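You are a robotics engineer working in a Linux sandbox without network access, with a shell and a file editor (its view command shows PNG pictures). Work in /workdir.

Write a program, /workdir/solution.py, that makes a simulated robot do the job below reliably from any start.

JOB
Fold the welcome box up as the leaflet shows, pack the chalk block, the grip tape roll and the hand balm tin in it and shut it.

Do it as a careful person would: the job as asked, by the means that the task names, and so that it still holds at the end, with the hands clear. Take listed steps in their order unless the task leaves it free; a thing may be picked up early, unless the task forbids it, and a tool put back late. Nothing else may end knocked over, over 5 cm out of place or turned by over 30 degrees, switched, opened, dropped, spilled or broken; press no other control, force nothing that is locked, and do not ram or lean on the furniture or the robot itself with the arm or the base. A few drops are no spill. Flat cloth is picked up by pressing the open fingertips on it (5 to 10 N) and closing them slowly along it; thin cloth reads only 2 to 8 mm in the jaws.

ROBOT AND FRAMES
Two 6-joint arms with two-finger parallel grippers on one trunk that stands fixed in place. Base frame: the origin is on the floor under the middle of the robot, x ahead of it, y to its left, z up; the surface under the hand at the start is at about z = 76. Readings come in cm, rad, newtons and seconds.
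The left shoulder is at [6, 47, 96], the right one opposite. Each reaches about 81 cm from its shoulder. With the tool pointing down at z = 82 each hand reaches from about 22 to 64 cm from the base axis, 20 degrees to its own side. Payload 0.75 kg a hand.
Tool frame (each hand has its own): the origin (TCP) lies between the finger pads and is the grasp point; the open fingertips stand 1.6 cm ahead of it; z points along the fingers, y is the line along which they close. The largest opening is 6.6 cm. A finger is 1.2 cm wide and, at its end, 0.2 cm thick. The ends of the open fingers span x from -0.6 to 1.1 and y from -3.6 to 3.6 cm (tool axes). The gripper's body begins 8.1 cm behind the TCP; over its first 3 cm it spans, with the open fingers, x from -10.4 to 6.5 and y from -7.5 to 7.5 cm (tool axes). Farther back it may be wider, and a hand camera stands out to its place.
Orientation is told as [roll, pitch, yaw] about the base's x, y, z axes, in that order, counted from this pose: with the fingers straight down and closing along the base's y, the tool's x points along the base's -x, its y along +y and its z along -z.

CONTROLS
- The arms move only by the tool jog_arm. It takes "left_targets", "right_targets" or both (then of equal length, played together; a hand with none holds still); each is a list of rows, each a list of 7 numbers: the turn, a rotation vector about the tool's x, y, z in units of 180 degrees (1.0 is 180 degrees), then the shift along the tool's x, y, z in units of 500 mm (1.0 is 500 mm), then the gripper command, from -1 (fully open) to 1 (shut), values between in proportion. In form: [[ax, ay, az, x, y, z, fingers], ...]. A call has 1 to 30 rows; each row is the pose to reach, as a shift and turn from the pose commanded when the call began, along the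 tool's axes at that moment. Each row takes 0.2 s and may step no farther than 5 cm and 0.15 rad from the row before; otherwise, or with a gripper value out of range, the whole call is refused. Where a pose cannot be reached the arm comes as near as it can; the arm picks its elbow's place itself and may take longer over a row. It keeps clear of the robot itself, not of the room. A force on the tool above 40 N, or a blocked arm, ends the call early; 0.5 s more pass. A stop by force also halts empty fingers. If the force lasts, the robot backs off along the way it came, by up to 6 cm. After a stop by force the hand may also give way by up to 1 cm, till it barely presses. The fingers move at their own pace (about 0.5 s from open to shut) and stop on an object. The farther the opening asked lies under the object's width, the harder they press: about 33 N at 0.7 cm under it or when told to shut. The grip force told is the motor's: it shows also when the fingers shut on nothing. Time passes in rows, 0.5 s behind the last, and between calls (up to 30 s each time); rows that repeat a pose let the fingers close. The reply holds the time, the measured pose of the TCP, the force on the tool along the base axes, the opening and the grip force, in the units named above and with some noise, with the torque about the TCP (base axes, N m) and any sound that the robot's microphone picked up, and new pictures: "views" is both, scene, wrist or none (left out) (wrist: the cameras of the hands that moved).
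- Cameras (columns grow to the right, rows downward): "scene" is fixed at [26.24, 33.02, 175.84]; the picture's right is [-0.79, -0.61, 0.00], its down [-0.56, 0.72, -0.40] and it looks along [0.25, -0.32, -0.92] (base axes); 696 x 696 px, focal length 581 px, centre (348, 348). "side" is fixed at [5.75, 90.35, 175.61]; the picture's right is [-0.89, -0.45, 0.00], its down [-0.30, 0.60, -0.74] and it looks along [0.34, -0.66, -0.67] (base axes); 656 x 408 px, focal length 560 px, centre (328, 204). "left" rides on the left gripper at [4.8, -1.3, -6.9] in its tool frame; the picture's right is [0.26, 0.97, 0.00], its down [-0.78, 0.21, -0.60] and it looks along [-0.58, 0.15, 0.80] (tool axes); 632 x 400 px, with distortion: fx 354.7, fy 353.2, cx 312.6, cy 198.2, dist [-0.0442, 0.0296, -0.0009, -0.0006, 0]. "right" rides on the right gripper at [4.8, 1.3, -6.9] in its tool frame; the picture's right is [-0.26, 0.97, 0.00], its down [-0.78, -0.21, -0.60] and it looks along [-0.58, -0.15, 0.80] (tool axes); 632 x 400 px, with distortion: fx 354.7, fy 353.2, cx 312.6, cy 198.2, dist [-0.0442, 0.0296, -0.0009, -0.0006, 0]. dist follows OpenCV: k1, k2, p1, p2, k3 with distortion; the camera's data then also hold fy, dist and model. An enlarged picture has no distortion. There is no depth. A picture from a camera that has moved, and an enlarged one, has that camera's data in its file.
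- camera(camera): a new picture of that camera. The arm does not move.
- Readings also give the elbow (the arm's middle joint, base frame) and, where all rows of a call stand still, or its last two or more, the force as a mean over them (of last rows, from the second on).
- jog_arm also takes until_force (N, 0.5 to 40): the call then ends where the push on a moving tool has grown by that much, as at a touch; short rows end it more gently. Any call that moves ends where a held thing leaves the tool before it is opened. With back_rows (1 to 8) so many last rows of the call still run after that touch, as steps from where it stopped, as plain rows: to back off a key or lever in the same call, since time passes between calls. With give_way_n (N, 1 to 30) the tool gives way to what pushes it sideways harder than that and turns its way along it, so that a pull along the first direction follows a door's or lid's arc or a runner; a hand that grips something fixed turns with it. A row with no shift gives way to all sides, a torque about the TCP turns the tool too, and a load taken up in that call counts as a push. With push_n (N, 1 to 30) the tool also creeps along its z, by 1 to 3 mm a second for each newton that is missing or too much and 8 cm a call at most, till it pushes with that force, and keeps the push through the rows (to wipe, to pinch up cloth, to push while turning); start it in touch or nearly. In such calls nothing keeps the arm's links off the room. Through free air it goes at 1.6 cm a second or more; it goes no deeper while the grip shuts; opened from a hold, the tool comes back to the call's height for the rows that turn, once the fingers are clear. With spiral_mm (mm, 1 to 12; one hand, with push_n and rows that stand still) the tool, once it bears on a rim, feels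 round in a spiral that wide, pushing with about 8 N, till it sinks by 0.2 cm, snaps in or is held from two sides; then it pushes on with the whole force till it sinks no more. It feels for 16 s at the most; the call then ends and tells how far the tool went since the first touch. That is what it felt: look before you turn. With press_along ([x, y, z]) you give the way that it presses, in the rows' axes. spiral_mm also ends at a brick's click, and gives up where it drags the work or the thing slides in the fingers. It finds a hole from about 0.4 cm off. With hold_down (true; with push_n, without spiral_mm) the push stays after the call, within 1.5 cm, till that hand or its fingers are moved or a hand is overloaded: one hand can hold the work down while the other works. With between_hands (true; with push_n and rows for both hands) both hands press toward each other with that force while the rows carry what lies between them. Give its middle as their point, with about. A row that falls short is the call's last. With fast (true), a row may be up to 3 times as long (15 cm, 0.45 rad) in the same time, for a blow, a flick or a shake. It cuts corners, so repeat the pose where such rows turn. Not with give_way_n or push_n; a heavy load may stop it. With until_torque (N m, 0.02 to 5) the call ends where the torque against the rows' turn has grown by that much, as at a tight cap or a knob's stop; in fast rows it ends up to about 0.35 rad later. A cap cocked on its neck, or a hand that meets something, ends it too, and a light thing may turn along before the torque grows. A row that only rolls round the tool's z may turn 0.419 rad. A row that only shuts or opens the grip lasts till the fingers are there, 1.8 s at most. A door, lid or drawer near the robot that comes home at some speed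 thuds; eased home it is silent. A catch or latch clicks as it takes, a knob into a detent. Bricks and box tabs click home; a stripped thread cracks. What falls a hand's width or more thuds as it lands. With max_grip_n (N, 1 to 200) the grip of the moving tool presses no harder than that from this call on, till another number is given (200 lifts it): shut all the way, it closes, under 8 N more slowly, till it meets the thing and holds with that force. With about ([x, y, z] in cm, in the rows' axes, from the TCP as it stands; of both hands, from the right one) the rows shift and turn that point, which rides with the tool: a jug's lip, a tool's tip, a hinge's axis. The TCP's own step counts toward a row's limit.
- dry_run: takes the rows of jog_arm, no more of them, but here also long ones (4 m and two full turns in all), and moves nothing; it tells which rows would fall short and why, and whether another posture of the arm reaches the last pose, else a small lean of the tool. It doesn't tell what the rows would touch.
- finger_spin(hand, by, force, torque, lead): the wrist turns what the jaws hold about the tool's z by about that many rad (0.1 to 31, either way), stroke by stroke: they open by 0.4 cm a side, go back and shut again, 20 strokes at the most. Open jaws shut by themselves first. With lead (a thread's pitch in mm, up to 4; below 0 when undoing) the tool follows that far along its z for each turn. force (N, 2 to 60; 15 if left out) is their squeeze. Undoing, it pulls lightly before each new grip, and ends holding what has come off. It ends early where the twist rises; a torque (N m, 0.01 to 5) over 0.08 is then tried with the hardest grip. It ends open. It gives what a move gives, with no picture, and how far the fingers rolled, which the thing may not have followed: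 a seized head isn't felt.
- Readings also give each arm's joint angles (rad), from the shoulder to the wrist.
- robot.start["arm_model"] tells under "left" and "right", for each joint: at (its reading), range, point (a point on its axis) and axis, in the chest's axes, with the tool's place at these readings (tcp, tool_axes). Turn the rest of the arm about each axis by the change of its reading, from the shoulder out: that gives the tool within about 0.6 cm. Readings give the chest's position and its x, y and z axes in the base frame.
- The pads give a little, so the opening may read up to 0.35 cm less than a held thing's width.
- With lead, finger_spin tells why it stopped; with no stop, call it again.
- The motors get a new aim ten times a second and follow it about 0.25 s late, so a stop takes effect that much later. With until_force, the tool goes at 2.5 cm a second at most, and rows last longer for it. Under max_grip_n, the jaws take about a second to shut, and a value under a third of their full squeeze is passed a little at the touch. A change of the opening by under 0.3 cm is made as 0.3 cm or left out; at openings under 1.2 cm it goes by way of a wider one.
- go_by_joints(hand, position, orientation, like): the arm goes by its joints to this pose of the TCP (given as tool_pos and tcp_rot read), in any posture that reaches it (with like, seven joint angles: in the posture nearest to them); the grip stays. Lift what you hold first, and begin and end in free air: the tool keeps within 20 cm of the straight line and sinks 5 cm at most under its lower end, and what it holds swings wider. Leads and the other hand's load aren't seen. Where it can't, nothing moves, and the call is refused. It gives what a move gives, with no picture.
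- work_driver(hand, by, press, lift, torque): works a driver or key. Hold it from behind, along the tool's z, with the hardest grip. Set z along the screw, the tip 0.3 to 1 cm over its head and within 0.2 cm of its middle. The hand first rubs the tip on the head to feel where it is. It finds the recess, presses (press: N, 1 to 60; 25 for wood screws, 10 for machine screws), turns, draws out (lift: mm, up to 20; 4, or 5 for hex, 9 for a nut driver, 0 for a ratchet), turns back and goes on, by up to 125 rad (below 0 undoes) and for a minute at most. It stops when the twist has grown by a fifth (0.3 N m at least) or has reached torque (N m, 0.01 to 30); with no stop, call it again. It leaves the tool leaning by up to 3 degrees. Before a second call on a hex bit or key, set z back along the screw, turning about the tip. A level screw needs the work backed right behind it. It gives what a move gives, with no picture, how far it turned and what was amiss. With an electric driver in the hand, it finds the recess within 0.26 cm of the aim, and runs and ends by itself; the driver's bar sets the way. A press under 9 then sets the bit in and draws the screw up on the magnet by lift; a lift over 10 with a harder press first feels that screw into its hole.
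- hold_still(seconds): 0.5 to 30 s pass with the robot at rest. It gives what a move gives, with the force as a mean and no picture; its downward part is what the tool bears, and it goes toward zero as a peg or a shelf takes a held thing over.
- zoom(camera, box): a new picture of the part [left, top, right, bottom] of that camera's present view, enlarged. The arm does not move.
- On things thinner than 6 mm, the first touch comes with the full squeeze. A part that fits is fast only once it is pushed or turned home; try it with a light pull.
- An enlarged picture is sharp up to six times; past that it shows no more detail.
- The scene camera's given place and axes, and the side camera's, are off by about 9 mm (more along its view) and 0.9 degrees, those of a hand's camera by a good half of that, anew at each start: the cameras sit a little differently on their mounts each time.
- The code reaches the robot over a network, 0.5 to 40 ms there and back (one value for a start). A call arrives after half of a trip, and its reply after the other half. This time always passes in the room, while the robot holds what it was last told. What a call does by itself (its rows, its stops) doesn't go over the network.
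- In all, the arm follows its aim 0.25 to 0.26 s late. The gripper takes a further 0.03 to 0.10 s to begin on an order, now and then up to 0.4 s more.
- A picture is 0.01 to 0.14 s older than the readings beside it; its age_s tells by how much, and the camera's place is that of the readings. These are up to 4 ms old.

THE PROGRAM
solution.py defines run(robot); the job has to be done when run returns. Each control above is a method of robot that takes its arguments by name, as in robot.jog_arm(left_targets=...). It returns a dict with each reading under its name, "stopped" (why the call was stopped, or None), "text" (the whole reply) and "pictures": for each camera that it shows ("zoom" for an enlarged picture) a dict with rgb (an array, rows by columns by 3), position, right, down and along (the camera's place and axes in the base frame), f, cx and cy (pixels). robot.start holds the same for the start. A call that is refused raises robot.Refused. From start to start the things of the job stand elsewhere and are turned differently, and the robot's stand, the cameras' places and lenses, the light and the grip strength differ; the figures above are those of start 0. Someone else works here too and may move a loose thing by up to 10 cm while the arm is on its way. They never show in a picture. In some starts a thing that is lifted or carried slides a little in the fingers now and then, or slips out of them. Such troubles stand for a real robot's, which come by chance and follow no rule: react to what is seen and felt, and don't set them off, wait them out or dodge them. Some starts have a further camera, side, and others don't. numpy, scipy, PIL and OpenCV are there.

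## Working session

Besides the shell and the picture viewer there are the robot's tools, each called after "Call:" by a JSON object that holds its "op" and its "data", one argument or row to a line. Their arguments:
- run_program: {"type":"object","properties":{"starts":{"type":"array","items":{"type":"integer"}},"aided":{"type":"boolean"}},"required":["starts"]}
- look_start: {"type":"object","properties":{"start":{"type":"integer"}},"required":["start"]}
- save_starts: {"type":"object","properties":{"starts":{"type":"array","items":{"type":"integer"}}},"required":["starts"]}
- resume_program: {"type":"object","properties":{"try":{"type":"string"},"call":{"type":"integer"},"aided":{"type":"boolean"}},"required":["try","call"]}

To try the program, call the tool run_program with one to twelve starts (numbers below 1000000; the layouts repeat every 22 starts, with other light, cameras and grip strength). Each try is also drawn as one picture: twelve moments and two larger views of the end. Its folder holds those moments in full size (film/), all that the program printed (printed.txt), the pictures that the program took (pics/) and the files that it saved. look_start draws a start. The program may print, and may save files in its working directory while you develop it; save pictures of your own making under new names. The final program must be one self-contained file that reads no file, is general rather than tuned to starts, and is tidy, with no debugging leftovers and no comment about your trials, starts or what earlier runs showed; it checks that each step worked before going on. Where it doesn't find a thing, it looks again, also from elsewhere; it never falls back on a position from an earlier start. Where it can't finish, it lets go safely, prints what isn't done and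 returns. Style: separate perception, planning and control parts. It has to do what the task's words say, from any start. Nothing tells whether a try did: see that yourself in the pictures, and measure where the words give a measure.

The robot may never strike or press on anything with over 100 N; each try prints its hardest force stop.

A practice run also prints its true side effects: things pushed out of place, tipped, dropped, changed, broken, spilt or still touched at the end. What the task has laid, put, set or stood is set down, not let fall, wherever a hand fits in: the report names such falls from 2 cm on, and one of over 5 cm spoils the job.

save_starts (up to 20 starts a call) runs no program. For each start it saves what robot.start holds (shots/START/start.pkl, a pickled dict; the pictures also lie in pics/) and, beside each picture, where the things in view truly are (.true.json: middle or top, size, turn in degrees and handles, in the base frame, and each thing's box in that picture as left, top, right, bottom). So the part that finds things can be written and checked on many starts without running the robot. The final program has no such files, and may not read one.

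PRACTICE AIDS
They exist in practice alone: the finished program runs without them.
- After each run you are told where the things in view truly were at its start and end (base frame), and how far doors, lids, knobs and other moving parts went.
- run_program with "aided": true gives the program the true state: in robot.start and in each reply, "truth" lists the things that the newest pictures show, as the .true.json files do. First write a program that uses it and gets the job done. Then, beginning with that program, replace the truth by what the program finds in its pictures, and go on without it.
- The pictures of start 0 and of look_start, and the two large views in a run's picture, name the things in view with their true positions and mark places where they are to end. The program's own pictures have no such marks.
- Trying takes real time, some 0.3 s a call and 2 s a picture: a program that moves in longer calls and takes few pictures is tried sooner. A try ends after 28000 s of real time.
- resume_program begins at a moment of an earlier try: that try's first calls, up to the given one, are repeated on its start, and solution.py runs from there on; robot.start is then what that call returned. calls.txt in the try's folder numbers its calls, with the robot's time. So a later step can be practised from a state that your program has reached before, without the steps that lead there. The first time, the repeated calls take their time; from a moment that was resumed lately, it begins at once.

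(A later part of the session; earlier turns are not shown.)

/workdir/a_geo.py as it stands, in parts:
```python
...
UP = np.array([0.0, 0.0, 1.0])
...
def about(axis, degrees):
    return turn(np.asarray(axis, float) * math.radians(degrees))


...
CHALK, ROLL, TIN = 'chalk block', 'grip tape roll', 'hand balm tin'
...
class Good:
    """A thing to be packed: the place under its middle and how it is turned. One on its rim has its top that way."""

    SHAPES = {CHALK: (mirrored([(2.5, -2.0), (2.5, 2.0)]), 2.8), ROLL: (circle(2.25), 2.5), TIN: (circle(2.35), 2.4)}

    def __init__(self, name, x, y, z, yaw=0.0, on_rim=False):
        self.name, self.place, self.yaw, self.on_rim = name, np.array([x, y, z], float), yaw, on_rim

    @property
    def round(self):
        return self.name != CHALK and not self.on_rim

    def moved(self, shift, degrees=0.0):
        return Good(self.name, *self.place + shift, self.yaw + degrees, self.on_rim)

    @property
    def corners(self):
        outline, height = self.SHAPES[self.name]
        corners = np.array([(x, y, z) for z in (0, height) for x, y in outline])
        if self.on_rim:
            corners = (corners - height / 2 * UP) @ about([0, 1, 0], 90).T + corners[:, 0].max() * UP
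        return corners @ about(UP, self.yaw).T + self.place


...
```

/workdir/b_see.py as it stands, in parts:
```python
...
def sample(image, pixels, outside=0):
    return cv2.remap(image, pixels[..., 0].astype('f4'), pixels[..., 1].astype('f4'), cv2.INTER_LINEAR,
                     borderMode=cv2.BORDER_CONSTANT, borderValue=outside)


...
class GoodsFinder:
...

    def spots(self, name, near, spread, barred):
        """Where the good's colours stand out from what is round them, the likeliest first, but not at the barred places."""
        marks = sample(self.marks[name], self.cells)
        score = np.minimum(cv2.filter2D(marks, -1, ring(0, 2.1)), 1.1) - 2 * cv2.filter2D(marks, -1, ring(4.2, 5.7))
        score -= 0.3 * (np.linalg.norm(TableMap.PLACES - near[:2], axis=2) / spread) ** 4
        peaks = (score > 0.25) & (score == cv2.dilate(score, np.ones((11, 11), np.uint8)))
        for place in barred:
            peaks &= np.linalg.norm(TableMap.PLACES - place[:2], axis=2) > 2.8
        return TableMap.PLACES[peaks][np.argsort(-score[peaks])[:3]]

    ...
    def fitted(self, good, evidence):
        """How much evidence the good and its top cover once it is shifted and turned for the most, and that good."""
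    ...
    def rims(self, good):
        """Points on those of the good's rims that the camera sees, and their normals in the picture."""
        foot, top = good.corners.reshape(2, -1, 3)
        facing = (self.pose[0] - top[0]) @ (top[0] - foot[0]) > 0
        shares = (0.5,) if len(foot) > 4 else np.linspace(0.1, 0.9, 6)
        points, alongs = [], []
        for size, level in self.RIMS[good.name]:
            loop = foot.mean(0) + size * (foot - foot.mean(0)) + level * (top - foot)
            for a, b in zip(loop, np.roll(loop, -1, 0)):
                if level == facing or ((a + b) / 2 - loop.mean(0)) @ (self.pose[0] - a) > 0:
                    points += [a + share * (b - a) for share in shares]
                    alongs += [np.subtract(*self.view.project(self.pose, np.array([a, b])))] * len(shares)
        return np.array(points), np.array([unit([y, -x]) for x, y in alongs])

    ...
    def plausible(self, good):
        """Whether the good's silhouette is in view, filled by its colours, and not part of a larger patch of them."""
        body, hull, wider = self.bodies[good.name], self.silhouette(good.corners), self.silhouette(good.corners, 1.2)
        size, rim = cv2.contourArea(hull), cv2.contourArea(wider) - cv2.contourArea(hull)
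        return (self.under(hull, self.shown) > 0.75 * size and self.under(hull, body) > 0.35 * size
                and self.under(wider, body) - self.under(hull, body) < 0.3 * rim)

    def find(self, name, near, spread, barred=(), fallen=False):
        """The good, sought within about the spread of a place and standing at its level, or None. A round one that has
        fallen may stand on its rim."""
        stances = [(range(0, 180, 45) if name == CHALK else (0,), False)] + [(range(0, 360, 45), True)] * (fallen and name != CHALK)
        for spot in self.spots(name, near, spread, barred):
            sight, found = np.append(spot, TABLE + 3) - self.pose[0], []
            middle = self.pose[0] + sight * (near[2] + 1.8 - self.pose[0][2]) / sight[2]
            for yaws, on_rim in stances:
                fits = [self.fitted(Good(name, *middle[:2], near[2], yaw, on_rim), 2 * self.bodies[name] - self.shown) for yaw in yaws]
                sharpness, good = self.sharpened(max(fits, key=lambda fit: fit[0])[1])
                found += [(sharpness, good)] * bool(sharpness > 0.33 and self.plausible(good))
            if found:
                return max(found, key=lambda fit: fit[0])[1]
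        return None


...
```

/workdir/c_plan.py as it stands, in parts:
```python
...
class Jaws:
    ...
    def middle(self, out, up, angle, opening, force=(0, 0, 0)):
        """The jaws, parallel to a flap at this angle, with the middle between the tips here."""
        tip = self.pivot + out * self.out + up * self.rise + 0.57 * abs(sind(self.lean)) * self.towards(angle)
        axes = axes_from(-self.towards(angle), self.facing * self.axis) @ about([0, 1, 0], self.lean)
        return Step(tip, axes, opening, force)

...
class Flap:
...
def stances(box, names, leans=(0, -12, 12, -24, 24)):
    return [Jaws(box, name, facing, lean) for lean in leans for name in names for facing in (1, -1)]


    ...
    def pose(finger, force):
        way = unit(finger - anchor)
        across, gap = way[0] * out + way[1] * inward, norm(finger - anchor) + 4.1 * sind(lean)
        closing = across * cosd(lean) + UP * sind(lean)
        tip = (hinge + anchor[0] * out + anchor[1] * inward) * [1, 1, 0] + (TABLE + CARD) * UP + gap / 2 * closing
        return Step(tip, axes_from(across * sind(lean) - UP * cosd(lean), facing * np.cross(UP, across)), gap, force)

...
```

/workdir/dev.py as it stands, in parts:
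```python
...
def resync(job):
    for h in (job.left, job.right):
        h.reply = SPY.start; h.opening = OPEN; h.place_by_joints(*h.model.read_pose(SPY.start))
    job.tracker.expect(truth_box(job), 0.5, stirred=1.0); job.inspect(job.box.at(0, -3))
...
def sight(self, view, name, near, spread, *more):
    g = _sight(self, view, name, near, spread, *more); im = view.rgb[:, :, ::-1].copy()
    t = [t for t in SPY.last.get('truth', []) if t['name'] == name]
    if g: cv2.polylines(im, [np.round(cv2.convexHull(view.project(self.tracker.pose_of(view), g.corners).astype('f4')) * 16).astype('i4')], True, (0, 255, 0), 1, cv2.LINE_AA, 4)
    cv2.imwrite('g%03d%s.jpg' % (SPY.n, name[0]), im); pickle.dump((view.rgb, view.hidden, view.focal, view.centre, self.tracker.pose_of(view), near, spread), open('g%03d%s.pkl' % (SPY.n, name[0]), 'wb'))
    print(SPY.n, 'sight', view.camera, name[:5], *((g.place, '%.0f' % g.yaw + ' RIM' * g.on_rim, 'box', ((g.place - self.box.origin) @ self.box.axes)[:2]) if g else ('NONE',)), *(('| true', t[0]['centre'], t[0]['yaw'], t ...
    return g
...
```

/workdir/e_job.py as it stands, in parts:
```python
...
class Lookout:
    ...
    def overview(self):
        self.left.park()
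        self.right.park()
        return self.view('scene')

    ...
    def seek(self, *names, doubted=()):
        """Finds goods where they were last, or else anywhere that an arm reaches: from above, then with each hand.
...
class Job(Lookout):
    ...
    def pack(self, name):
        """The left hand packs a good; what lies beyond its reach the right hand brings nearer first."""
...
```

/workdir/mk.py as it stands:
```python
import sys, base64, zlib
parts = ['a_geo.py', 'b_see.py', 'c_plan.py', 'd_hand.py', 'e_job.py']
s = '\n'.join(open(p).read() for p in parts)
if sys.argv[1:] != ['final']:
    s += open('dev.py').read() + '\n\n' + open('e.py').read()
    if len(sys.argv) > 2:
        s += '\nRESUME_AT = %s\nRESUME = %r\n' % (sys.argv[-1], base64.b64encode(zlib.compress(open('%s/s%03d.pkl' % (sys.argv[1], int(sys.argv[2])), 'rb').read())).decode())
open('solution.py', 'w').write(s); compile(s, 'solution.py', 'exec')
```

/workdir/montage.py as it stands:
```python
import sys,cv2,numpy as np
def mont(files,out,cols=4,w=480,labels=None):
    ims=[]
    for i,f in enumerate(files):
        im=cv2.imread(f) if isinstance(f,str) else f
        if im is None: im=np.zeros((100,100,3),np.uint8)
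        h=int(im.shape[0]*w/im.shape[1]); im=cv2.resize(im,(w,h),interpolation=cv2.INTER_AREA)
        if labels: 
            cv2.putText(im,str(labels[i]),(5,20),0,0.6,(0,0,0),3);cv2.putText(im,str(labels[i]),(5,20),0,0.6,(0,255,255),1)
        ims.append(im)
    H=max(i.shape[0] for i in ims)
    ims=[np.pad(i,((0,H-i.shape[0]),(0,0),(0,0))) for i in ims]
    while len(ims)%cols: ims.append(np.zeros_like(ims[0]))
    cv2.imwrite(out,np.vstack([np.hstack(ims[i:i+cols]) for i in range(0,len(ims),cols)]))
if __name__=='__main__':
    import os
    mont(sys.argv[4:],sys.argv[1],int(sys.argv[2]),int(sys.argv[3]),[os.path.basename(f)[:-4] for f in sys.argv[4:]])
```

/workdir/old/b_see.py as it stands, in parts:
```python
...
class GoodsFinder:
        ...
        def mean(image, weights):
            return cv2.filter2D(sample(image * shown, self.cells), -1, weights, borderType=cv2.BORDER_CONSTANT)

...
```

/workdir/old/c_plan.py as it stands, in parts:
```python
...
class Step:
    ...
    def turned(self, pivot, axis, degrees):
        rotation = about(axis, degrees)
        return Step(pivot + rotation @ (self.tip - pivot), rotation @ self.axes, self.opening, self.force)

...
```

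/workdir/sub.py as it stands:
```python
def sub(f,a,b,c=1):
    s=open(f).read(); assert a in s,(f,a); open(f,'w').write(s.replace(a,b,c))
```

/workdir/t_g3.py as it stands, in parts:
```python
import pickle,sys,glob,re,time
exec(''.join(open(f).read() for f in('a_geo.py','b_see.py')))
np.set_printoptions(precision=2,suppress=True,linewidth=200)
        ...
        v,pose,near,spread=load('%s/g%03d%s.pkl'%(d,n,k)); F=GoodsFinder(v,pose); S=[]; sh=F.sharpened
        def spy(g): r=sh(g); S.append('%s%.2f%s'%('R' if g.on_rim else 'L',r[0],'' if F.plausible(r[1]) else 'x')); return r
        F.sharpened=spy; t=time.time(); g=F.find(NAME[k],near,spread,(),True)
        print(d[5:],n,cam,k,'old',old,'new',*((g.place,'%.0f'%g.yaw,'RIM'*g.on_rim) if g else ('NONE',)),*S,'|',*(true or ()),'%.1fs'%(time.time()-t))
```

```bash
cd /workdir; grep -v " lag " runs/080_start50/log.txt | cut -c1-150 | head -50
```

```text
resume off [ 0.58 -0.51  0.  ] 0 {}
601 t1456 see left ok [115 123] [41.2 20.4 -9.9] front=89 top=86 inner=93 back=47 lid=21 flap=49 ls=89 lfe=90 lbe=86 lw=86 rs=89 rfe=90 rbe=87 rw=87 |
604 sight scene hand  NONE | true [38.6, 3.7, 77.2] -100.0 180
607 sight right hand  NONE | true [38.6, 3.7, 77.2] -100.0 180
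612 sight left hand  NONE | true [38.6, 3.7, 77.2] -100.0 180
617 sight right hand  NONE | true [38.6, 3.7, 77.2] -100.0 180
619 sight right hand  [38.84  3.63 76.45] 0 box [  0.54 -16.96] | true [38.6, 3.7, 77.2] -100.0 180
== STAGE pack_all 619 t1495
622 sight scene hand  NONE | true [38.6, 3.7, 77.2] -100.0 180
625 sight right hand  NONE | true [38.6, 3.7, 77.2] -100.0 180
630 sight left hand  NONE | true [38.6, 3.7, 77.2] -100.0 180
635 sight right hand  NONE | true [38.6, 3.7, 77.2] -100.0 180
637 sight right hand  NONE | true [38.6, 3.7, 77.2] -100.0 180
642 sight left hand  NONE | true [38.6, 3.7, 77.2] -100.0 180
644 sight left hand  NONE | true [38.6, 3.7, 77.2] -100.0 180
645 note TROUBLE the hand balm tin is not found [41.0, 19.9, 76.1] -10.0 0 top=86 flap=48 rw=88 inner=93 front=89 rfe=90 lid=22 rs=89 lfe=90 lw=86 ls=
649 t1551 see left ok [174 181] [41.2 20.4 -9.9] front=89 top=86 inner=93 back=47? lid=21? flap=49? ls=89 lfe=90 lbe=86 lw=86? rs=89 rfe=90 rbe=86 rw=
652 sight scene hand  NONE | true [38.6, 3.7, 77.2] -100.0 180
655 sight right hand  NONE | true [38.6, 3.7, 77.2] -100.0 180
660 sight left hand  NONE | true [38.6, 3.7, 77.2] -100.0 180
665 sight right hand  [38.72  3.76 76.45] 0 box [  0.4  -16.83] | true [38.6, 3.7, 77.2] -100.0 180
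665 sight scene grip  [45.21 18.52 76.3 ] 0 box [ 4.24 -1.17] | true [45.0, 18.0, 77.5] 18.0 
665 sight scene chalk [41.57 23.49 76.3 ] -7 box [-0.2   3.09] | true [41.3, 23.0, 77.7] -10.0 
670 sight left hand  NONE | true [38.6, 3.7, 77.2] -100.0 180
673 sight scene hand  NONE | true [38.6, 3.7, 77.2] -100.0 180
676 sight right hand  NONE | true [38.6, 3.7, 77.2] -100.0 180
681 sight left hand  NONE | true [38.6, 3.7, 77.2] -100.0 180
686 sight right hand  NONE | true [38.6, 3.7, 77.2] -100.0 180
688 sight right hand  [38.8   3.59 76.45] 0 box [  0.51 -16.99] | true [38.6, 3.7, 77.2] -100.0 180
693 sight left hand  NONE | true [38.6, 3.7, 77.2] -100.0 180
696 sight scene hand  NONE | true [38.6, 3.7, 77.2] -100.0 180
699 sight right hand  NONE | true [38.6, 3.7, 77.2] -100.0 180
704 sight left hand  NONE | true [38.6, 3.7, 77.2] -100.0 180
709 sight right hand  NONE | true [38.6, 3.7, 77.2] -100.0 180
711 sight right hand  [38.8   3.57 76.45] 0 box [  0.51 -17.  ] | true [38.6, 3.7, 77.2] -100.0 180
716 sight left hand  NONE | true [38.6, 3.7, 77.2] -100.0 180
719 sight scene hand  NONE | true [38.6, 3.7, 77.2] -100.0 180
722 sight right hand  NONE | true [38.6, 3.7, 77.2] -100.0 180
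727 sight left hand  NONE | true [38.6, 3.7, 77.2] -100.0 180
732 sight right hand  NONE | true [38.6, 3.7, 77.2] -100.0 180
734 sight right hand  [38.88  3.63 76.45] 0 box [  0.58 -16.92] | true [38.6, 3.7, 77.2] -100.0 180
739 sight left hand  NONE | true [38.6, 3.7, 77.2] -100.0 180
742 sight scene hand  NONE | true [38.6, 3.7, 77.2] -100.0 180
745 sight right hand  NONE | true [38.6, 3.7, 77.2] -100.0 180
750 sight left hand  NONE | true [38.6, 3.7, 77.2] -100.0 180
755 sight right hand  NONE | true [38.6, 3.7, 77.2] -100.0 180
757 sight right hand  [38.8   3.59 76.45] 0 box [  0.51 -16.98] | true [38.6, 3.7, 77.2] -100.0 180
762 sight left hand  NONE | true [38.6, 3.7, 77.2] -100.0 180
765 sight scene hand  NONE | true [38.6, 3.7, 77.2] -100.0 180
768 sight right hand  NONE | true [38.6, 3.7, 77.2] -100.0 180
```

```bash
cd /workdir && ls runs/080_start50/g6[0-2]*.jpg; cd runs/080_start50; python3 ../../montage.py ../../v/m.png 3 640 g604h.jpg g607h.jpg g612h.jpg g617h.jpg g619h.jpg g670h.jpg
```

```text
runs/080_start50/g604h.jpg
runs/080_start50/g607h.jpg
runs/080_start50/g612h.jpg
runs/080_start50/g617h.jpg
runs/080_start50/g619h.jpg
runs/080_start50/g622h.jpg
runs/080_start50/g625h.jpg
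```

View /workdir/v/m.png

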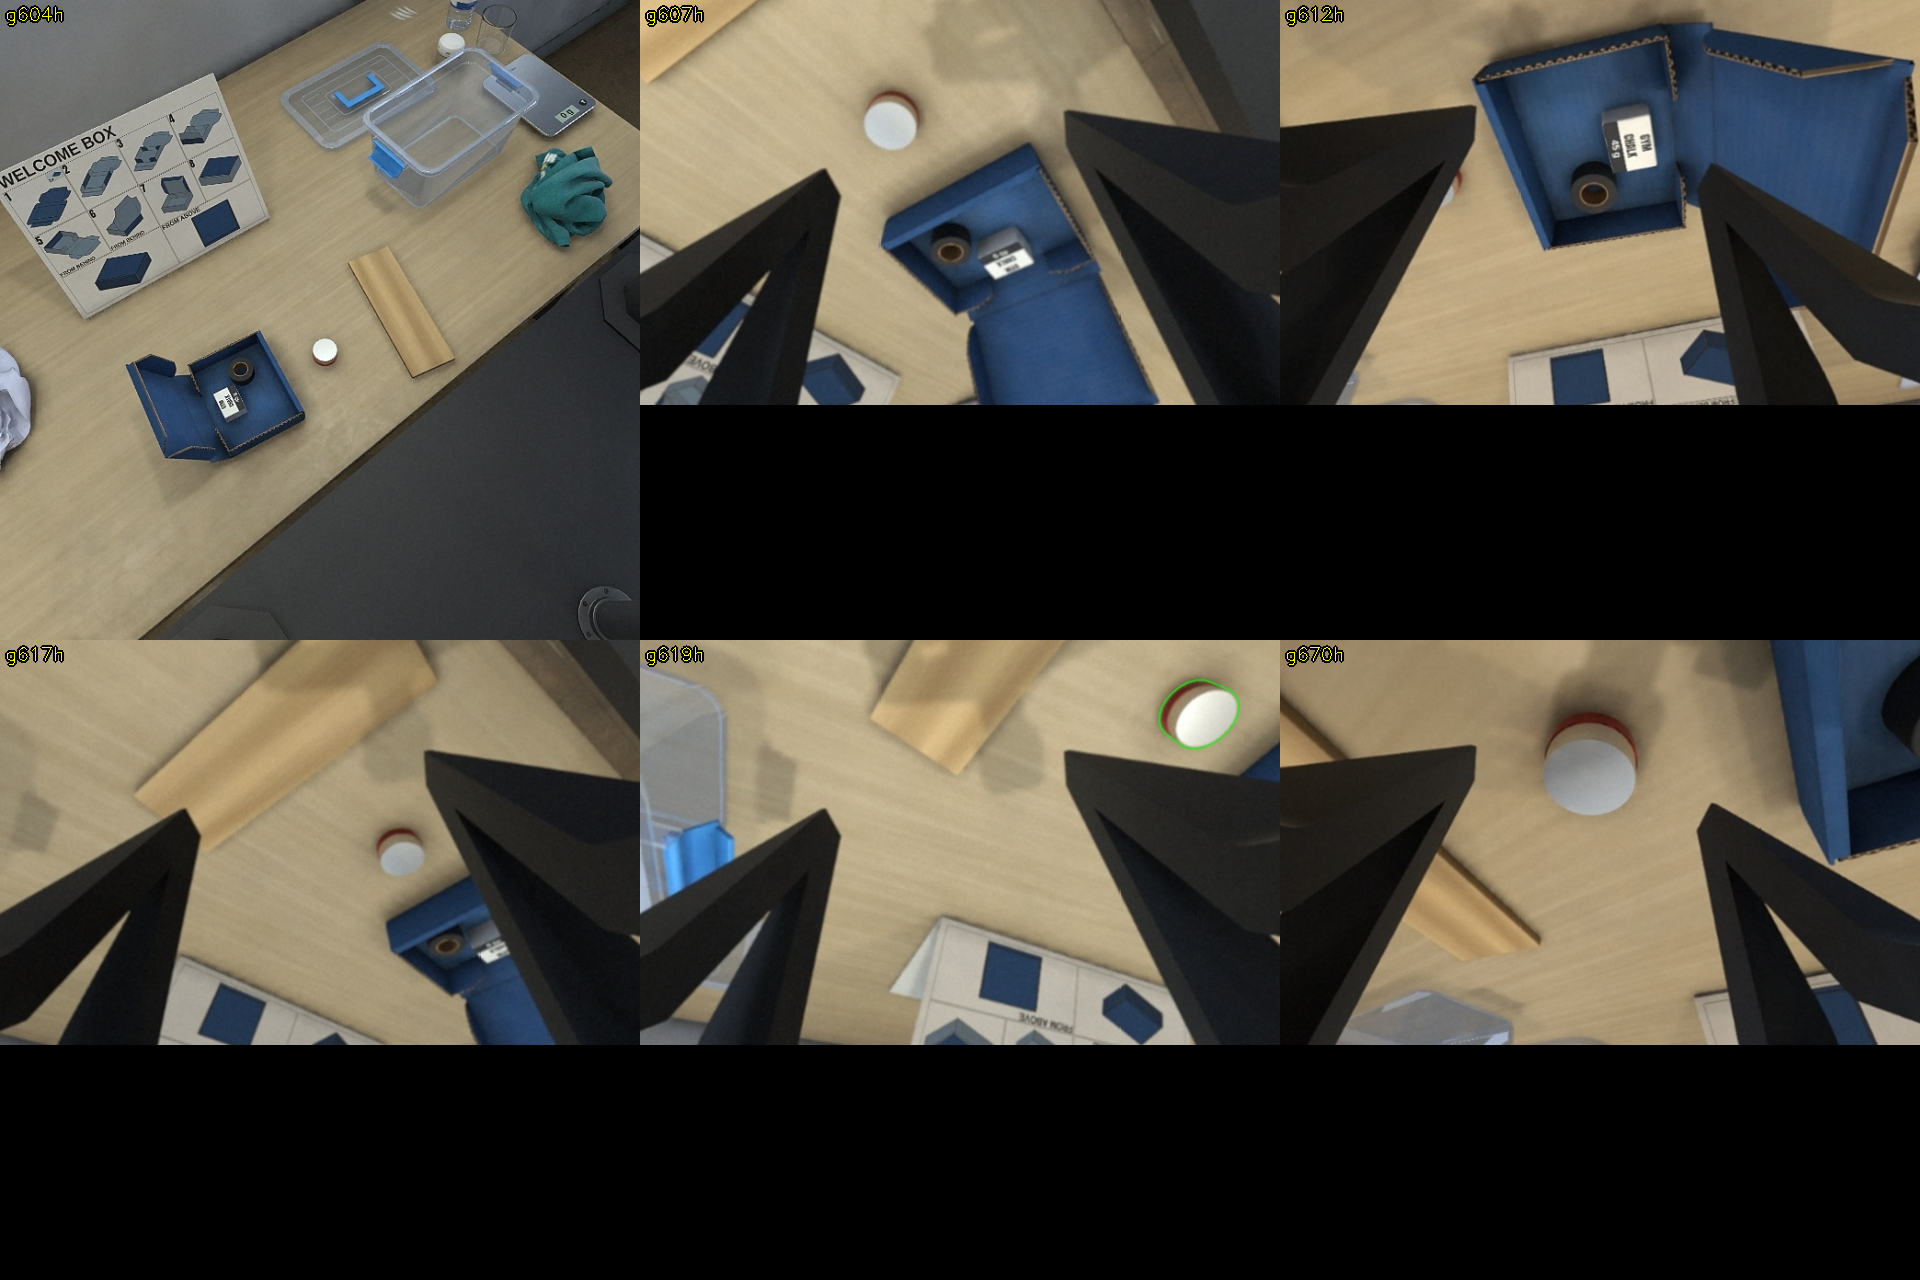

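```bash
cd /workdir && grep -l "held thing" runs/0[67]*/log.txt | tr '\n' ' '; echo; grep -H "held thing" runs/07[1-5]*/log.txt | cut -c1-110; python3 - <<'E'
from sub import sub
sub('b_see.py','''    def spots(self, name, near, spread, barred):
        """Where the good's colours stand out from what is round them, the likeliest first, but not at the barred places."""
        marks = sample(self.marks[name], self.cells)
''','''    def spots(self, colours, near, spread, barred):
        """Where these colours stand out from what is round them, the likeliest first, but not at the barred places."""
        marks = sample(colours, self.cells)
''')
sub('b_see.py','''        fallen may stand on its rim."""
''','''        fallen may stand on its rim, and the tin may show its grey bottom."""
        colours = np.maximum(self.marks[name], self.marks[CHALK] * (fallen and name == TIN))
''')
sub('b_see.py','self.spots(name, near, spread, barred)','self.spots(colours, near, spread, barred)')
E
sed -i 's/g=F.find(NAME\[k\],near,spread,(),True)/g=F.find(NAME[k],near,spread,BAR,True)/; s/^NAME=/BAR=[np.array([41.5,23.5]),np.array([45.2,18.5])]\nNAME=/' t_g3.py; python3 t_g3.py 080_start50 "n<700" | cut -c1-170; python3 t_g3.py 075_start50 "590<n<625" | cut -c1-170
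```

```text
runs/066_start0/log.txt runs/069_start11/log.txt runs/069_start14/log.txt runs/069_start3/log.txt runs/069_start7/log.txt runs/071_start1/log.txt runs/071_start10/log.txt runs/071_start13/log.txt runs/071_start14/log.txt runs/071_start19/log.txt runs/071_start2/log.txt runs/071_start20/log.txt runs/071_start3/log.txt runs/071_start4/log.txt runs/071_start5/log.txt runs/071_start6/log.txt runs/071_start9/log.txt runs/074_start22/log.txt runs/074_start27/log.txt runs/074_start29/log.txt runs/074_start30/log.txt runs/074_start32/log.txt runs/074_start33/log.txt runs/074_start34/log.txt runs/074_start37/log.txt runs/074_start38/log.txt runs/074_start39/log.txt runs/074_start40/log.txt runs/074_start43/log.txt runs/075_start45/log.txt runs/075_start46/log.txt runs/075_start47/log.txt runs/075_start48/log.txt runs/075_start49/log.txt runs/075_start50/log.txt runs/075_start53/log.txt runs/075_start55/log.txt runs/075_start57/log.txt runs/075_start58/log.txt runs/075_start63/log.txt runs/075_start64/log.txt 
runs/071_start1/log.txt:  >> 100 stopped in row 1 (left hand): the held thing left the tool; the commanded pos
runs/071_start1/log.txt:  >> 165 stopped in row 1 (left hand): the held thing left the tool; the commanded pos
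runs/071_start1/log.txt:  >> 228 stopped in row 1 (left hand): the held thing left the tool; the commanded pos
runs/071_start1/log.txt:  >> 290 stopped in row 3 (left hand): the held thing left the tool; the commanded pos
runs/071_start1/log.txt:  >> 334 stopped in row 1 (left hand): the held thing left the tool; the commanded pos
runs/071_start1/log.txt:  >> 489 stopped in row 7 (right hand): the held thing left the tool; the commanded po
runs/071_start1/log.txt:  >> 552 stopped in row 5 (left hand): the held thing left the tool; the commanded pos
runs/071_start10/log.txt:  >> 46 stopped in row 13 (left hand): the held thing left the tool; the commanded po
runs/071_start10/log.txt:  >> 102 stopped in row 15 (left hand): the held thing left the tool; the commanded p
runs/071_start13/log.txt:  >> 58 stopped in row 1 (left hand): the held thing left the tool; the commanded pos
runs/071_start13/log.txt:  >> 189 stopped in row 1 (left hand): the held thing left the tool; the commanded po
runs/071_start13/log.txt:  >> 238 stopped in row 1 (left hand): the held thing left the tool; the commanded po
runs/071_start13/log.txt:  >> 295 stopped in row 3 (left hand): the held thing left the tool; the commanded po
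runs/071_start13/log.txt:  >> 296 stopped in row 3 (left hand): the held thing left the tool; the commanded po
runs/071_start14/log.txt:  >> 34 stopped in row 2 (left hand): the held thing left the tool; the commanded pos
runs/071_start14/log.txt:  >> 168 stopped in row 17 (left hand): the held thing left the tool; the commanded p
runs/071_start14/log.txt:  >> 287 stopped in row 3 (left hand): the held thing left the tool; the commanded po
runs/071_start14/log.txt:  >> 340 stopped in row 2 (left hand): the held thing left the tool; the commanded po
runs/071_start19/log.txt:  >> 33 stopped in row 1 (left hand): the held thing left the tool; the commanded pos
runs/071_start19/log.txt:  >> 86 stopped in row 2 (left hand): the held thing left the tool; the commanded pos
runs/071_start19/log.txt:  >> 178 stopped in row 16 (left hand): the held thing left the tool; the commanded p
runs/071_start19/log.txt:  >> 250 stopped in row 19 (left hand): the held thing left the tool; the commanded p
runs/071_start19/log.txt:  >> 359 stopped in row 3 (left hand): the held thing left the tool; the commanded po
runs/071_start19/log.txt:  >> 362 stopped in row 4 (left hand): the held thing left the tool; the commanded po
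runs/071_start2/log.txt:  >> 90 stopped in row 14 (left hand): the held thing left the tool; the commanded pos
runs/071_start2/log.txt:  >> 197 stopped in row 11 (left hand): the held thing left the tool; the commanded po
runs/071_start2/log.txt:  >> 220 stopped in row 2 (left hand): the held thing left the tool; the commanded pos
runs/071_start20/log.txt:  >> 201 stopped in row 1 (left hand): the held thing left the tool; the commanded po
runs/071_start20/log.txt:  >> 251 stopped in row 1 (left hand): the held thing left the tool; the commanded po
runs/071_start20/log.txt:  >> 320 stopped in row 3 (left hand): the held thing left the tool; the commanded po
runs/071_start3/log.txt:  >> 55 stopped in row 13 (left hand): the held thing left the tool; the commanded pos
runs/071_start3/log.txt:  >> 113 stopped in row 1 (left hand): the held thing left the tool; the commanded pos
runs/071_start3/log.txt:  >> 311 stopped in row 3 (left hand): the held thing left the tool; the commanded pos
runs/071_start4/log.txt:  >> 90 stopped in row 14 (left hand): the held thing left the tool; the commanded pos
runs/071_start4/log.txt:  >> 442 stopped in row 12 (left hand): the held thing left the tool; the commanded po
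runs/071_start5/log.txt:  >> 39 stopped in row 1 (left hand): the held thing left the tool; the commanded pose
runs/071_start5/log.txt:  >> 58 stopped in row 13 (left hand): the held thing left the tool; the commanded pos
runs/071_start5/log.txt:  >> 117 stopped in row 1 (left hand): the held thing left the tool; the commanded pos
runs/071_start5/log.txt:  >> 241 stopped in row 4 (left hand): the held thing left the tool; the commanded pos
runs/071_start6/log.txt:  >> 117 stopped in row 1 (left hand): the held thing left the tool; the commanded pos
runs/071_start6/log.txt:  >> 131 stopped in row 1 (left hand): the held thing left the tool; the commanded pos
runs/071_start9/log.txt:  >> 283 stopped in row 4 (left hand): the held thing left the tool; the commanded pos
runs/071_start9/log.txt:  >> 568 stopped in row 5 (left hand): the held thing left the tool; the commanded pos
runs/074_start22/log.txt:  >> 93 stopped in row 1 (left hand): the held thing left the tool; the commanded pos
runs/074_start22/log.txt:  >> 223 stopped in row 3 (left hand): the held thing left the tool; the commanded po
runs/074_start22/log.txt:  >> 283 stopped in row 3 (left hand): the held thing left the tool; the commanded po
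runs/074_start27/log.txt:  >> 111 stopped in row 1 (left hand): the held thing left the tool; the commanded po
runs/074_start27/log.txt:  >> 205 stopped in row 16 (left hand): the held thing left the tool; the commanded p
runs/074_start27/log.txt:  >> 217 stopped in row 1 (left hand): the held thing left the tool; the commanded po
runs/074_start27/log.txt:  >> 337 stopped in row 3 (left hand): the held thing left the tool; the commanded po
runs/074_start29/log.txt:  >> 36 stopped in row 17 (left hand): the held thing left the tool; the commanded po
runs/074_start29/log.txt:  >> 110 stopped in row 1 (left hand): the held thing left the tool; the commanded po
runs/074_start29/log.txt:  >> 174 stopped in row 17 (left hand): the held thing left the tool; the commanded p
runs/074_start29/log.txt:  >> 307 stopped in row 3 (left hand): the held thing left the tool; the commanded po
runs/074_start29/log.txt:  >> 359 stopped in row 21 (left hand): the held thing left the tool; the commanded p
runs/074_start30/log.txt:  >> 76 stopped in row 18 (left hand): the held thing left the tool; the commanded po
runs/074_start30/log.txt:  >> 78 stopped in row 1 (left hand): the held thing left the tool; the commanded pos
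runs/074_start30/log.txt:  >> 157 stopped in row 1 (left hand): the held thing left the tool; the commanded po
runs/074_start30/log.txt:  >> 198 stopped in row 11 (left hand): the held thing left the tool; the commanded p
runs/074_start30/log.txt:  >> 279 stopped in row 3 (left hand): the held thing left the tool; the commanded po
runs/074_start30/log.txt:  >> 342 stopped in row 1 (left hand): the held thing left the tool; the commanded po
runs/074_start32/log.txt:  >> 54 stopped in row 13 (left hand): the held thing left the tool; the commanded po
runs/074_start32/log.txt:  >> 113 stopped in row 1 (left hand): the held thing left the tool; the commanded po
runs/074_start32/log.txt:  >> 363 stopped in row 2 (left hand): the held thing left the tool; the commanded po
runs/074_start33/log.txt:  >> 34 stopped in row 17 (left hand): the held thing left the tool; the commanded po
runs/074_start33/log.txt:  >> 87 stopped in row 1 (left hand): the held thing left the tool; the commanded pos
runs/074_start33/log.txt:  >> 322 stopped in row 3 (left hand): the held thing left the tool; the commanded po
runs/074_start33/log.txt:  >> 323 stopped in row 3 (left hand): the held thing left the tool; the commanded po
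runs/074_start34/log.txt:  >> 108 stopped in row 1 (left hand): the held thing left the tool; the commanded po
runs/074_start34/log.txt:  >> 327 stopped in row 3 (left hand): the held thing left the tool; the commanded po
runs/074_start34/log.txt:  >> 373 stopped in row 21 (left hand): the held thing left the tool; the commanded p
runs/074_start37/log.txt:  >> 94 stopped in row 1 (left hand): the held thing left the tool; the commanded pos
runs/074_start37/log.txt:  >> 159 stopped in row 16 (left hand): the held thing left the tool; the commanded p
runs/074_start37/log.txt:  >> 294 stopped in row 3 (left hand): the held thing left the tool; the commanded po
runs/074_start37/log.txt:  >> 448 stopped in row 12 (left hand): the held thing left the tool; the commanded p
runs/074_start38/log.txt:  >> 38 stopped in row 4 (left hand): the held thing left the tool; the commanded pos
runs/074_start38/log.txt:  >> 279 stopped in row 3 (left hand): the held thing left the tool; the commanded po
runs/074_start39/log.txt:  >> 93 stopped in row 1 (left hand): the held thing left the tool; the commanded pos
runs/074_start40/log.txt:  >> 57 stopped in row 1 (left hand): the held thing left the tool; the commanded pos
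runs/074_start40/log.txt:  >> 311 stopped in row 3 (left hand): the held thing left the tool; the commanded po
runs/074_start40/log.txt:  >> 312 stopped in row 4 (left hand): the held thing left the tool; the commanded po
runs/074_start43/log.txt:  >> 91 stopped in row 14 (left hand): the held thing left the tool; the commanded po
runs/074_start43/log.txt:  >> 315 stopped in row 3 (left hand): the held thing left the tool; the commanded po
runs/074_start43/log.txt:  >> 318 stopped in row 4 (left hand): the held thing left the tool; the commanded po
runs/075_start45/log.txt:  >> 63 stopped in row 1 (left hand): the held thing left the tool; the commanded pos
runs/075_start45/log.txt:  >> 108 stopped in row 14 (left hand): the held thing left the tool; the commanded p
runs/075_start45/log.txt:  >> 237 stopped in row 16 (left hand): the held thing left the tool; the commanded p
runs/075_start45/log.txt:  >> 358 stopped in row 3 (left hand): the held thing left the tool; the commanded po
runs/075_start46/log.txt:  >> 54 stopped in row 13 (left hand): the held thing left the tool; the commanded po
runs/075_start46/log.txt:  >> 301 stopped in row 2 (left hand): the held thing left the tool; the commanded po
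runs/075_start47/log.txt:  >> 257 stopped in row 4 (left hand): the held thing left the tool; the commanded po
runs/075_start48/log.txt:  >> 34 stopped in row 1 (left hand): the held thing left the tool; the commanded pos
runs/075_start48/log.txt:  >> 104 stopped in row 1 (left hand): the held thing left the tool; the commanded po
runs/075_start48/log.txt:  >> 459 stopped in row 12 (left hand): the held thing left the tool; the commanded p
runs/075_start49/log.txt:  >> 104 stopped in row 14 (left hand): the held thing left the tool; the commanded p
runs/075_start50/log.txt:  >> 95 stopped in row 1 (left hand): the held thing left the tool; the commanded pos
runs/075_start50/log.txt:  >> 282 stopped in row 3 (left hand): the held thing left the tool; the commanded po
runs/075_start50/log.txt:  >> 285 stopped in row 4 (left hand): the held thing left the tool; the commanded po
runs/075_start50/log.txt:  >> 591 stopped in row 6 (left hand): the held thing left the tool; the commanded po
runs/075_start53/log.txt:  >> 90 stopped in row 18 (left hand): the held thing left the tool; the commanded po
runs/075_start53/log.txt:  >> 210 stopped in row 1 (left hand): the held thing left the tool; the commanded po
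runs/075_start53/log.txt:  >> 258 stopped in row 2 (left hand): the held thing left the tool; the commanded po
runs/075_start53/log.txt:  >> 331 stopped in row 3 (left hand): the held thing left the tool; the commanded po
runs/075_start53/log.txt:  >> 333 stopped in row 4 (left hand): the held thing left the tool; the commanded po
runs/075_start55/log.txt:  >> 34 stopped in row 17 (left hand): the held thing left the tool; the commanded po
runs/075_start55/log.txt:  >> 222 stopped in row 1 (left hand): the held thing left the tool; the commanded po
runs/075_start55/log.txt:  >> 557 stopped in row 6 (left hand): the held thing left the tool; the commanded po
runs/075_start57/log.txt:  >> 104 stopped in row 14 (left hand): the held thing left the tool; the commanded p
runs/075_start57/log.txt:  >> 410 stopped in row 3 (left hand): the held thing left the tool; the commanded po
runs/075_start57/log.txt:  >> 412 stopped in row 4 (left hand): the held thing left the tool; the commanded po
runs/075_start58/log.txt:  >> 169 stopped in row 1 (left hand): the held thing left the tool; the commanded po
runs/075_start63/log.txt:  >> 55 stopped in row 13 (left hand): the held thing left the tool; the commanded po
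runs/075_start63/log.txt:  >> 125 stopped in row 1 (left hand): the held thing left the tool; the commanded po
runs/075_start63/log.txt:  >> 250 stopped in row 1 (left hand): the held thing left the tool; the commanded po
runs/075_start64/log.txt:  >> 116 stopped in row 14 (left hand): the held thing left the tool; the commanded p
080_start50 604 scene h old NONE new [38.86  4.25 76.15] 0  L0.58 R0.36 | [38.6  3.7 77.2] -100.0 180 0.3s
080_start50 607 right h old NONE new [38.82  4.05 76.15] 0  L0.39 R0.23 | [38.6  3.7 77.2] -100.0 180 0.3s
080_start50 612 left h old NONE new NONE | [38.6  3.7 77.2] -100.0 180 0.0s
080_start50 617 right h old NONE new [38.81  3.92 76.15] 0  L0.40 R0.25 | [38.6  3.7 77.2] -100.0 180 0.3s
080_start50 619 right h old [38.84  3.63 76.45] new [38.82  3.79 76.15] 0  L0.41 R0.27 | [38.6  3.7 77.2] -100.0 180 0.3s
080_start50 622 scene h old NONE new [38.76  4.37 76.45] 0  L0.58 R0.34 | [38.6  3.7 77.2] -100.0 180 0.3s
080_start50 625 right h old NONE new [38.64  3.98 76.45] 0  L0.41 R0.23 | [38.6  3.7 77.2] -100.0 180 0.3s
080_start50 630 left h old NONE new NONE | [38.6  3.7 77.2] -100.0 180 0.0s
080_start50 635 right h old NONE new [38.69  3.74 76.45] 0  L0.40 R0.26 | [38.6  3.7 77.2] -100.0 180 0.3s
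080_start50 637 right h old NONE new [38.88  3.62 76.45] 0  L0.41 R0.27 | [38.6  3.7 77.2] -100.0 180 0.3s
080_start50 642 left h old NONE new [38.66  4.47 76.45] 0  L0.43 R0.27 | [38.6  3.7 77.2] -100.0 180 0.3s
080_start50 644 left h old NONE new [38.88  4.45 76.45] 0  L0.42 R0.27 | [38.6  3.7 77.2] -100.0 180 0.3s
080_start50 652 scene h old NONE new [38.76  4.37 76.45] 0  L0.58 R0.34 | [38.6  3.7 77.2] -100.0 180 0.3s
080_start50 655 right h old NONE new [38.62  4.02 76.45] 0  L0.41 R0.26 | [38.6  3.7 77.2] -100.0 180 0.3s
080_start50 660 left h old NONE new NONE | [38.6  3.7 77.2] -100.0 180 0.0s
080_start50 665 right h old [38.72  3.76 76.45] new [38.7   3.74 76.45] 0  L0.40 R0.26 | [38.6  3.7 77.2] -100.0 180 0.3s
080_start50 665 scene g old [45.21 18.52 76.3 ] new NONE | [45.  18.  77.5] 18.0  0.0s
080_start50 665 scene c old [41.57 23.49 76.3 ] new [38.94  4.17 76.3 ] 152  L0.45 | [41.3 23.  77.7] -10.0  0.1s
080_start50 670 left h old NONE new NONE L0.28 R0.18 | [38.6  3.7 77.2] -100.0 180 0.3s
080_start50 673 scene h old NONE new [38.74  4.39 76.45] 0  L0.58 R0.36 | [38.6  3.7 77.2] -100.0 180 0.3s
080_start50 676 right h old NONE new [38.59  3.96 76.45] 0  L0.41 R0.25 | [38.6  3.7 77.2] -100.0 180 0.3s
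080_start50 681 left h old NONE new NONE | [38.6  3.7 77.2] -100.0 180 0.0s
080_start50 686 right h old NONE new [38.69  3.74 76.45] 0  L0.40 R0.27 | [38.6  3.7 77.2] -100.0 180 0.3s
080_start50 688 right h old [38.8   3.59 76.45] new [38.82  3.6  76.45] 0  L0.41 R0.28 | [38.6  3.7 77.2] -100.0 180 0.3s
080_start50 693 left h old NONE new NONE L0.27 R0.17 | [38.6  3.7 77.2] -100.0 180 0.3s
080_start50 696 scene h old NONE new [38.74  4.31 76.45] 0  L0.58 R0.34 | [38.6  3.7 77.2] -100.0 180 0.3s
080_start50 699 right h old NONE new [38.72  3.94 76.45] 0  L0.42 R0.26 | [38.6  3.7 77.2] -100.0 180 0.3s
075_start50 596 scene h old NONE new [35.48  2.14 76.15] 32 RIM L0.32 R0.54 | [35.3  1.6 78.3] -55.0 86 0.3s
075_start50 599 right h old NONE new [36.51  2.77 76.15] 217 RIM L0.24 R0.33 | [35.3  1.6 78.3] -55.0 86 0.3s
075_start50 604 left h old NONE new NONE | [35.3  1.6 78.3] -55.0 86 0.0s
075_start50 609 right h old NONE new NONE L0.25x R0.05x | [35.3  1.6 78.3] -55.0 86 0.3s
075_start50 611 right h old NONE new [35.52  1.66 76.15] 32 RIM L0.26 R0.48 | [35.3  1.6 78.3] -55.0 86 0.3s
075_start50 616 left h old NONE new [35.25  2.28 76.15] 31 RIM L0.23 R0.46 | [35.3  1.6 78.3] -55.0 86 0.3s
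075_start50 618 left h old NONE new NONE L0.20x R0.31x | [35.3  1.6 78.3] -55.0 86 0.3s
```

```bash
cd /workdir && python3 - <<'E'
from sub import sub
sub('a_geo.py','''    """A thing to be packed: the place under its middle and how it is turned. One on its rim has its top that way."""
''','''    """A thing to be packed: the place under its middle, how it is turned, and how far it has tumbled over that way."""
''')
sub('a_geo.py','''yaw=0.0, on_rim=False):
        self.name, self.place, self.yaw, self.on_rim = name, np.array([x, y, z], float), yaw, on_rim
''','''yaw=0.0, tumble=0):
        self.name, self.place, self.yaw, self.tumble = name, np.array([x, y, z], float), yaw, tumble

    @property
    def on_rim(self):
        return self.tumble == 90
''')
sub('a_geo.py','self.yaw + degrees, self.on_rim)','self.yaw + degrees, self.tumble)')
sub('a_geo.py','''        corners = np.array([(x, y, z) for z in (0, height) for x, y in outline])
        if self.on_rim:
            corners = (corners - height / 2 * UP) @ about([0, 1, 0], 90).T + corners[:, 0].max() * UP
        return corners @ about(UP, self.yaw).T + self.place
''','''        corners = np.array([(x, y, z) for z in (-height / 2, height / 2) for x, y in outline])
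        corners = corners @ (about(UP, self.yaw) @ about([0, 1, 0], self.tumble)).T
        return corners - corners[:, 2].min() * UP + self.place
''')
sub('b_see.py','''        stances = [(range(0, 180, 45) if name == CHALK else (0,), False)] + [(range(0, 360, 45), True)] * (fallen and name != CHALK)
''','''        stances = {0: range(0, 180, 45) if name == CHALK else (0,)}
        if fallen and name != CHALK:
            stances.update({90: range(0, 360, 45), 180: (0,)})
''')
sub('b_see.py','''            for yaws, on_rim in stances:
                fits = [self.fitted(Good(name, *middle[:2], near[2], yaw, on_rim), 2 * self.bodies[name] - self.shown) for yaw in yaws]
''','''            for tumble, yaws in stances.items():
                fits = [self.fitted(Good(name, *middle[:2], near[2], yaw, tumble), evidence) for yaw in yaws]
''')
sub('b_see.py','''        colours = np.maximum(self.marks[name], self.marks[CHALK] * (fallen and name == TIN))
''','''        colours = np.maximum(self.marks[name], self.marks[CHALK] * (fallen and name == TIN))
        evidence = 2 * self.bodies[name] - self.shown
''')
sub('b_see.py','''                if level == facing or ((a + b) / 2 - loop.mean(0)) @ (self.pose[0] - a) > 0:
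''','''                if level == facing or (size > 0.9 and ((a + b) / 2 - loop.mean(0)) @ (self.pose[0] - a) > 0):
''')
sub('t_g3.py',"'R' if g.on_rim else 'L'","'LRU'[g.tumble//90]")
sub('t_g3.py',"'RIM'*g.on_rim","g.tumble")
sub('dev.py',"' RIM' * g.on_rim","' T%d' % g.tumble * bool(g.tumble)")
E
python3 t_g3.py 080_start50 "k=='h' and (n<626 or cam=='left' and 669<n<720)" | cut -c13-130; python3 t_g3.py 075_start50 "560<n<625 and k=='h'" | cut -c13-130
```

```text
604 scene h old NONE new [38.63  4.39 76.15] 0 180 L0.58 R0.35 U0.61 | [38.6  3.7 77.2] -100.0 180 0.3s
607 right h old NONE new [38.9   4.05 76.15] 0 180 L0.39 R0.24 U0.49 | [38.6  3.7 77.2] -100.0 180 0.3s
612 left h old NONE new NONE | [38.6  3.7 77.2] -100.0 180 0.0s
617 right h old NONE new [38.89  4.   76.15] 0 180 L0.40 R0.26 U0.48 | [38.6  3.7 77.2] -100.0 180 0.3s
619 right h old [38.84  3.63 76.45] new [38.82  3.88 76.15] 0 180 L0.41 R0.27 U0.54 | [38.6  3.7 77.2] -100.0 180 0.3s
622 scene h old NONE new [38.61  4.53 76.45] 0 180 L0.58 R0.35 U0.61 | [38.6  3.7 77.2] -100.0 180 0.3s
625 right h old NONE new [38.76  3.94 76.45] 0 180 L0.41 R0.25 U0.50 | [38.6  3.7 77.2] -100.0 180 0.3s
670 left h old NONE new [38.69  4.34 76.45] 0 180 L0.28 R0.18 U0.38 | [38.6  3.7 77.2] -100.0 180 0.3s
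681 left h old NONE new NONE | [38.6  3.7 77.2] -100.0 180 0.0s
693 left h old NONE new [38.66  4.34 76.45] 0 180 L0.27 R0.17 U0.33 | [38.6  3.7 77.2] -100.0 180 0.3s
704 left h old NONE new NONE | [38.6  3.7 77.2] -100.0 180 0.0s
716 left h old NONE new [38.72  4.4  76.45] 0 180 L0.27 R0.18 U0.33 | [38.6  3.7 77.2] -100.0 180 0.3s
569 right h old [ 45.91 -15.05  76.9 ] new [ 45.91 -15.05  76.9 ] 0 0 L0.45 R0.32 U0.34 | [ 45.5 -15.5  78.1] -14.0  0
587 left h old [32.87  0.14 76.  ] new [32.86  0.14 76.  ] 0 0 L0.52 R0.32 U0.39 | [32.5 -0.3 77.2] -23.0  0.3s
596 scene h old NONE new [35.48  2.14 76.15] 32 90 L0.32 R0.51 U0.29 | [35.3  1.6 78.3] -55.0 86 0.3s
599 right h old NONE new [36.51  2.77 76.15] 217 90 L0.24 R0.33 U0.23 | [35.3  1.6 78.3] -55.0 86 0.3s
604 left h old NONE new NONE | [35.3  1.6 78.3] -55.0 86 0.0s
609 right h old NONE new NONE L0.25x R0.05x U0.18 | [35.3  1.6 78.3] -55.0 86 0.3s
611 right h old NONE new [35.52  1.66 76.15] 32 90 L0.26 R0.48 U0.26 | [35.3  1.6 78.3] -55.0 86 0.3s
616 left h old NONE new [35.33  2.2  76.15] 36 90 L0.23 R0.46 U0.20 | [35.3  1.6 78.3] -55.0 86 0.3s
618 left h old NONE new NONE L0.20x R0.31x U0.18x | [35.3  1.6 78.3] -55.0 86 0.3s
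```

```bash
cd /workdir && python3 - <<'E'
from sub import sub
sub('b_see.py','bool(sharpness > 0.33 and self.plausible(good))','bool(sharpness > (0.28 if fallen else 0.33) and self.plausible(good))')
E
cat > e.py <<'E'
LAX = True
def trial(job):
    resync(job)
    job.fallen.add(TIN); job.goods[TIN] = Good(TIN, 34.5, 10, 76.15)
    job.seek(TIN); job.pack(TIN); overview(job)
E
python3 mk.py runs/075_start50 563 593
```

```text
(no output)
```

Call:
{"op": "resume_program", "data": {
  "try": "075_start50",
  "call": 593,
  "aided": true
}}

```text
start 50: the program ran to its end; ended at 1496 s after 33 calls; force stops 1, the hardest at 40 N; side effects: none; picture: runs/081_start50/film.png
truly, at the start (base frame, cm): welcome box middle [41.5, 14.4, 76.1], turned -57.0 degrees; chalk block middle [28.1, -11.1, 78.3], turned -10.0 degrees; welcome box inside top [41.6, 14.5, 76.3], turned -57.0 degrees; grip tape roll middle [36.8, -13.3, 78.1], turned -14.0 degrees; hand balm tin middle [45.5, -15.5, 78.1], turned -14.0 degrees; welcome box front wall middle [33.6, 9.3, 76.1], turned to -0.0 degrees (shut 90.0, open 0.0); welcome box wall top middle [31.5, 8.0, 76.1], turned to 0.0 degrees (shut 90.0, open 0.0); welcome box inner wall middle [29.5, 6.6, 76.1], turned to 0.0 degrees (shut 90.0, open 0.0); welcome box left front ear middle [27.6, 18.3, 76.1], turned to -0.0 degrees (shut 90.0, open 0.0); welcome box left side middle [35.6, 23.5, 76.1], turned to -0.0 degrees (shut 90.0, open 0.0); welcome box right front ear middle [39.3, 0.1, 76.1], turned to 0.0 degrees (shut 90.0, open 0.0); welcome box right side middle [47.3, 5.3, 76.1], turned to 0.0 degrees (shut 90.0, open 0.0); welcome box back wall middle [49.3, 19.4, 76.1], turned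 to -0.0 degrees (shut 90.0, open 0.0); welcome box left back ear middle [43.4, 28.4, 76.1], turned to 0.0 degrees (shut 90.0, open 0.0); welcome box right back ear middle [55.1, 10.3, 76.1], turned to 0.0 degrees (shut 90.0, open 0.0); goods board middle [36.8, -13.3, 76.4], turned -14.0 degrees
truly, at the end (base frame, cm): welcome box middle [41.0, 19.9, 76.1], turned -10.0 degrees; chalk block middle [41.3, 23.0, 77.7], turned -10.0 degrees; welcome box inside top [41.1, 20.0, 76.3], turned -10.0 degrees; grip tape roll middle [45.0, 18.0, 77.5], turned 18.0 degrees; hand balm tin middle [36.6, 19.6, 77.5], turned -57.0 degrees; welcome box lid flap middle [43.6, 33.8, 93.2], turned to 47.5 degrees (shut 90.0, open 0.0); welcome box left lid wing middle [34.8, 32.3, 86.3], turned to 86.1 degrees (shut 90.0, open 0.0); welcome box lid middle [43.3, 32.2, 85.5], turned to 21.8 degrees (shut 90.0, open 0.0); welcome box right lid wing middle [51.1, 29.3, 86.3], turned to 87.9 degrees (shut 90.0, open 0.0); welcome box wall top middle [39.8, 13.1, 80.5], turned to 86.4 degrees (shut 90.0, open 0.0); welcome box left side middle [32.5, 21.4, 78.3], turned to 89.2 degrees (shut 90.0, open 0.0); welcome box left back ear middle [36.1, 27.9, 78.3], turned to 85.7 degrees (shut 90.0, open 0.0); welcome box left front ear middle [33.9, 14.2, 78.3], turned to 89.5 degrees (shut 90.0, open 0.0); welcome box inner wall middle [39.9, 13.5, 78.4], turned to 92.6 degrees (shut 90.0, open 0.0); welcome box front wall middle [39.7, 12.8, 78.3], turned to 89.3 degrees (shut 90.0, open 0.0); welcome box back wall middle [42.6, 28.4, 77.7], turned to 46.8 degrees (shut 90.0, open 0.0)
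truly, parts that move: welcome box front wall turns from 90 (shut) to 0 (open) degrees: -0 at the start, -0 to 89.3 on the way, 89.3 at the end; welcome box wall top turns from 90 (shut) to 0 (open) degrees: 0 at the start, 0 to 86.4 on the way, 86.4 at the end; welcome box inner wall turns from 90 (shut) to 0 (open) degrees: 0 at the start, 0 to 92.7 on the way, 92.6 at the end; welcome box left front ear turns from 90 (shut) to 0 (open) degrees: -0 at the start, -0 to 89.5 on the way, 89.5 at the end; welcome box left side turns from 90 (shut) to 0 (open) degrees: -0 at the start, -0 to 89.3 on the way, 89.2 at the end; welcome box right front ear turns from 90 (shut) to 0 (open) degrees: 0 at the start, 0 to 0 on the way, 0 at the end; welcome box right side turns from 90 (shut) to 0 (open) degrees: 0 at the start, 0 to 89 on the way, 88.9 at the end; welcome box back wall turns from 90 (shut) to 0 (open) degrees: -0 at the start, -0 to 46.8 on the way, 46.8 at the end
```

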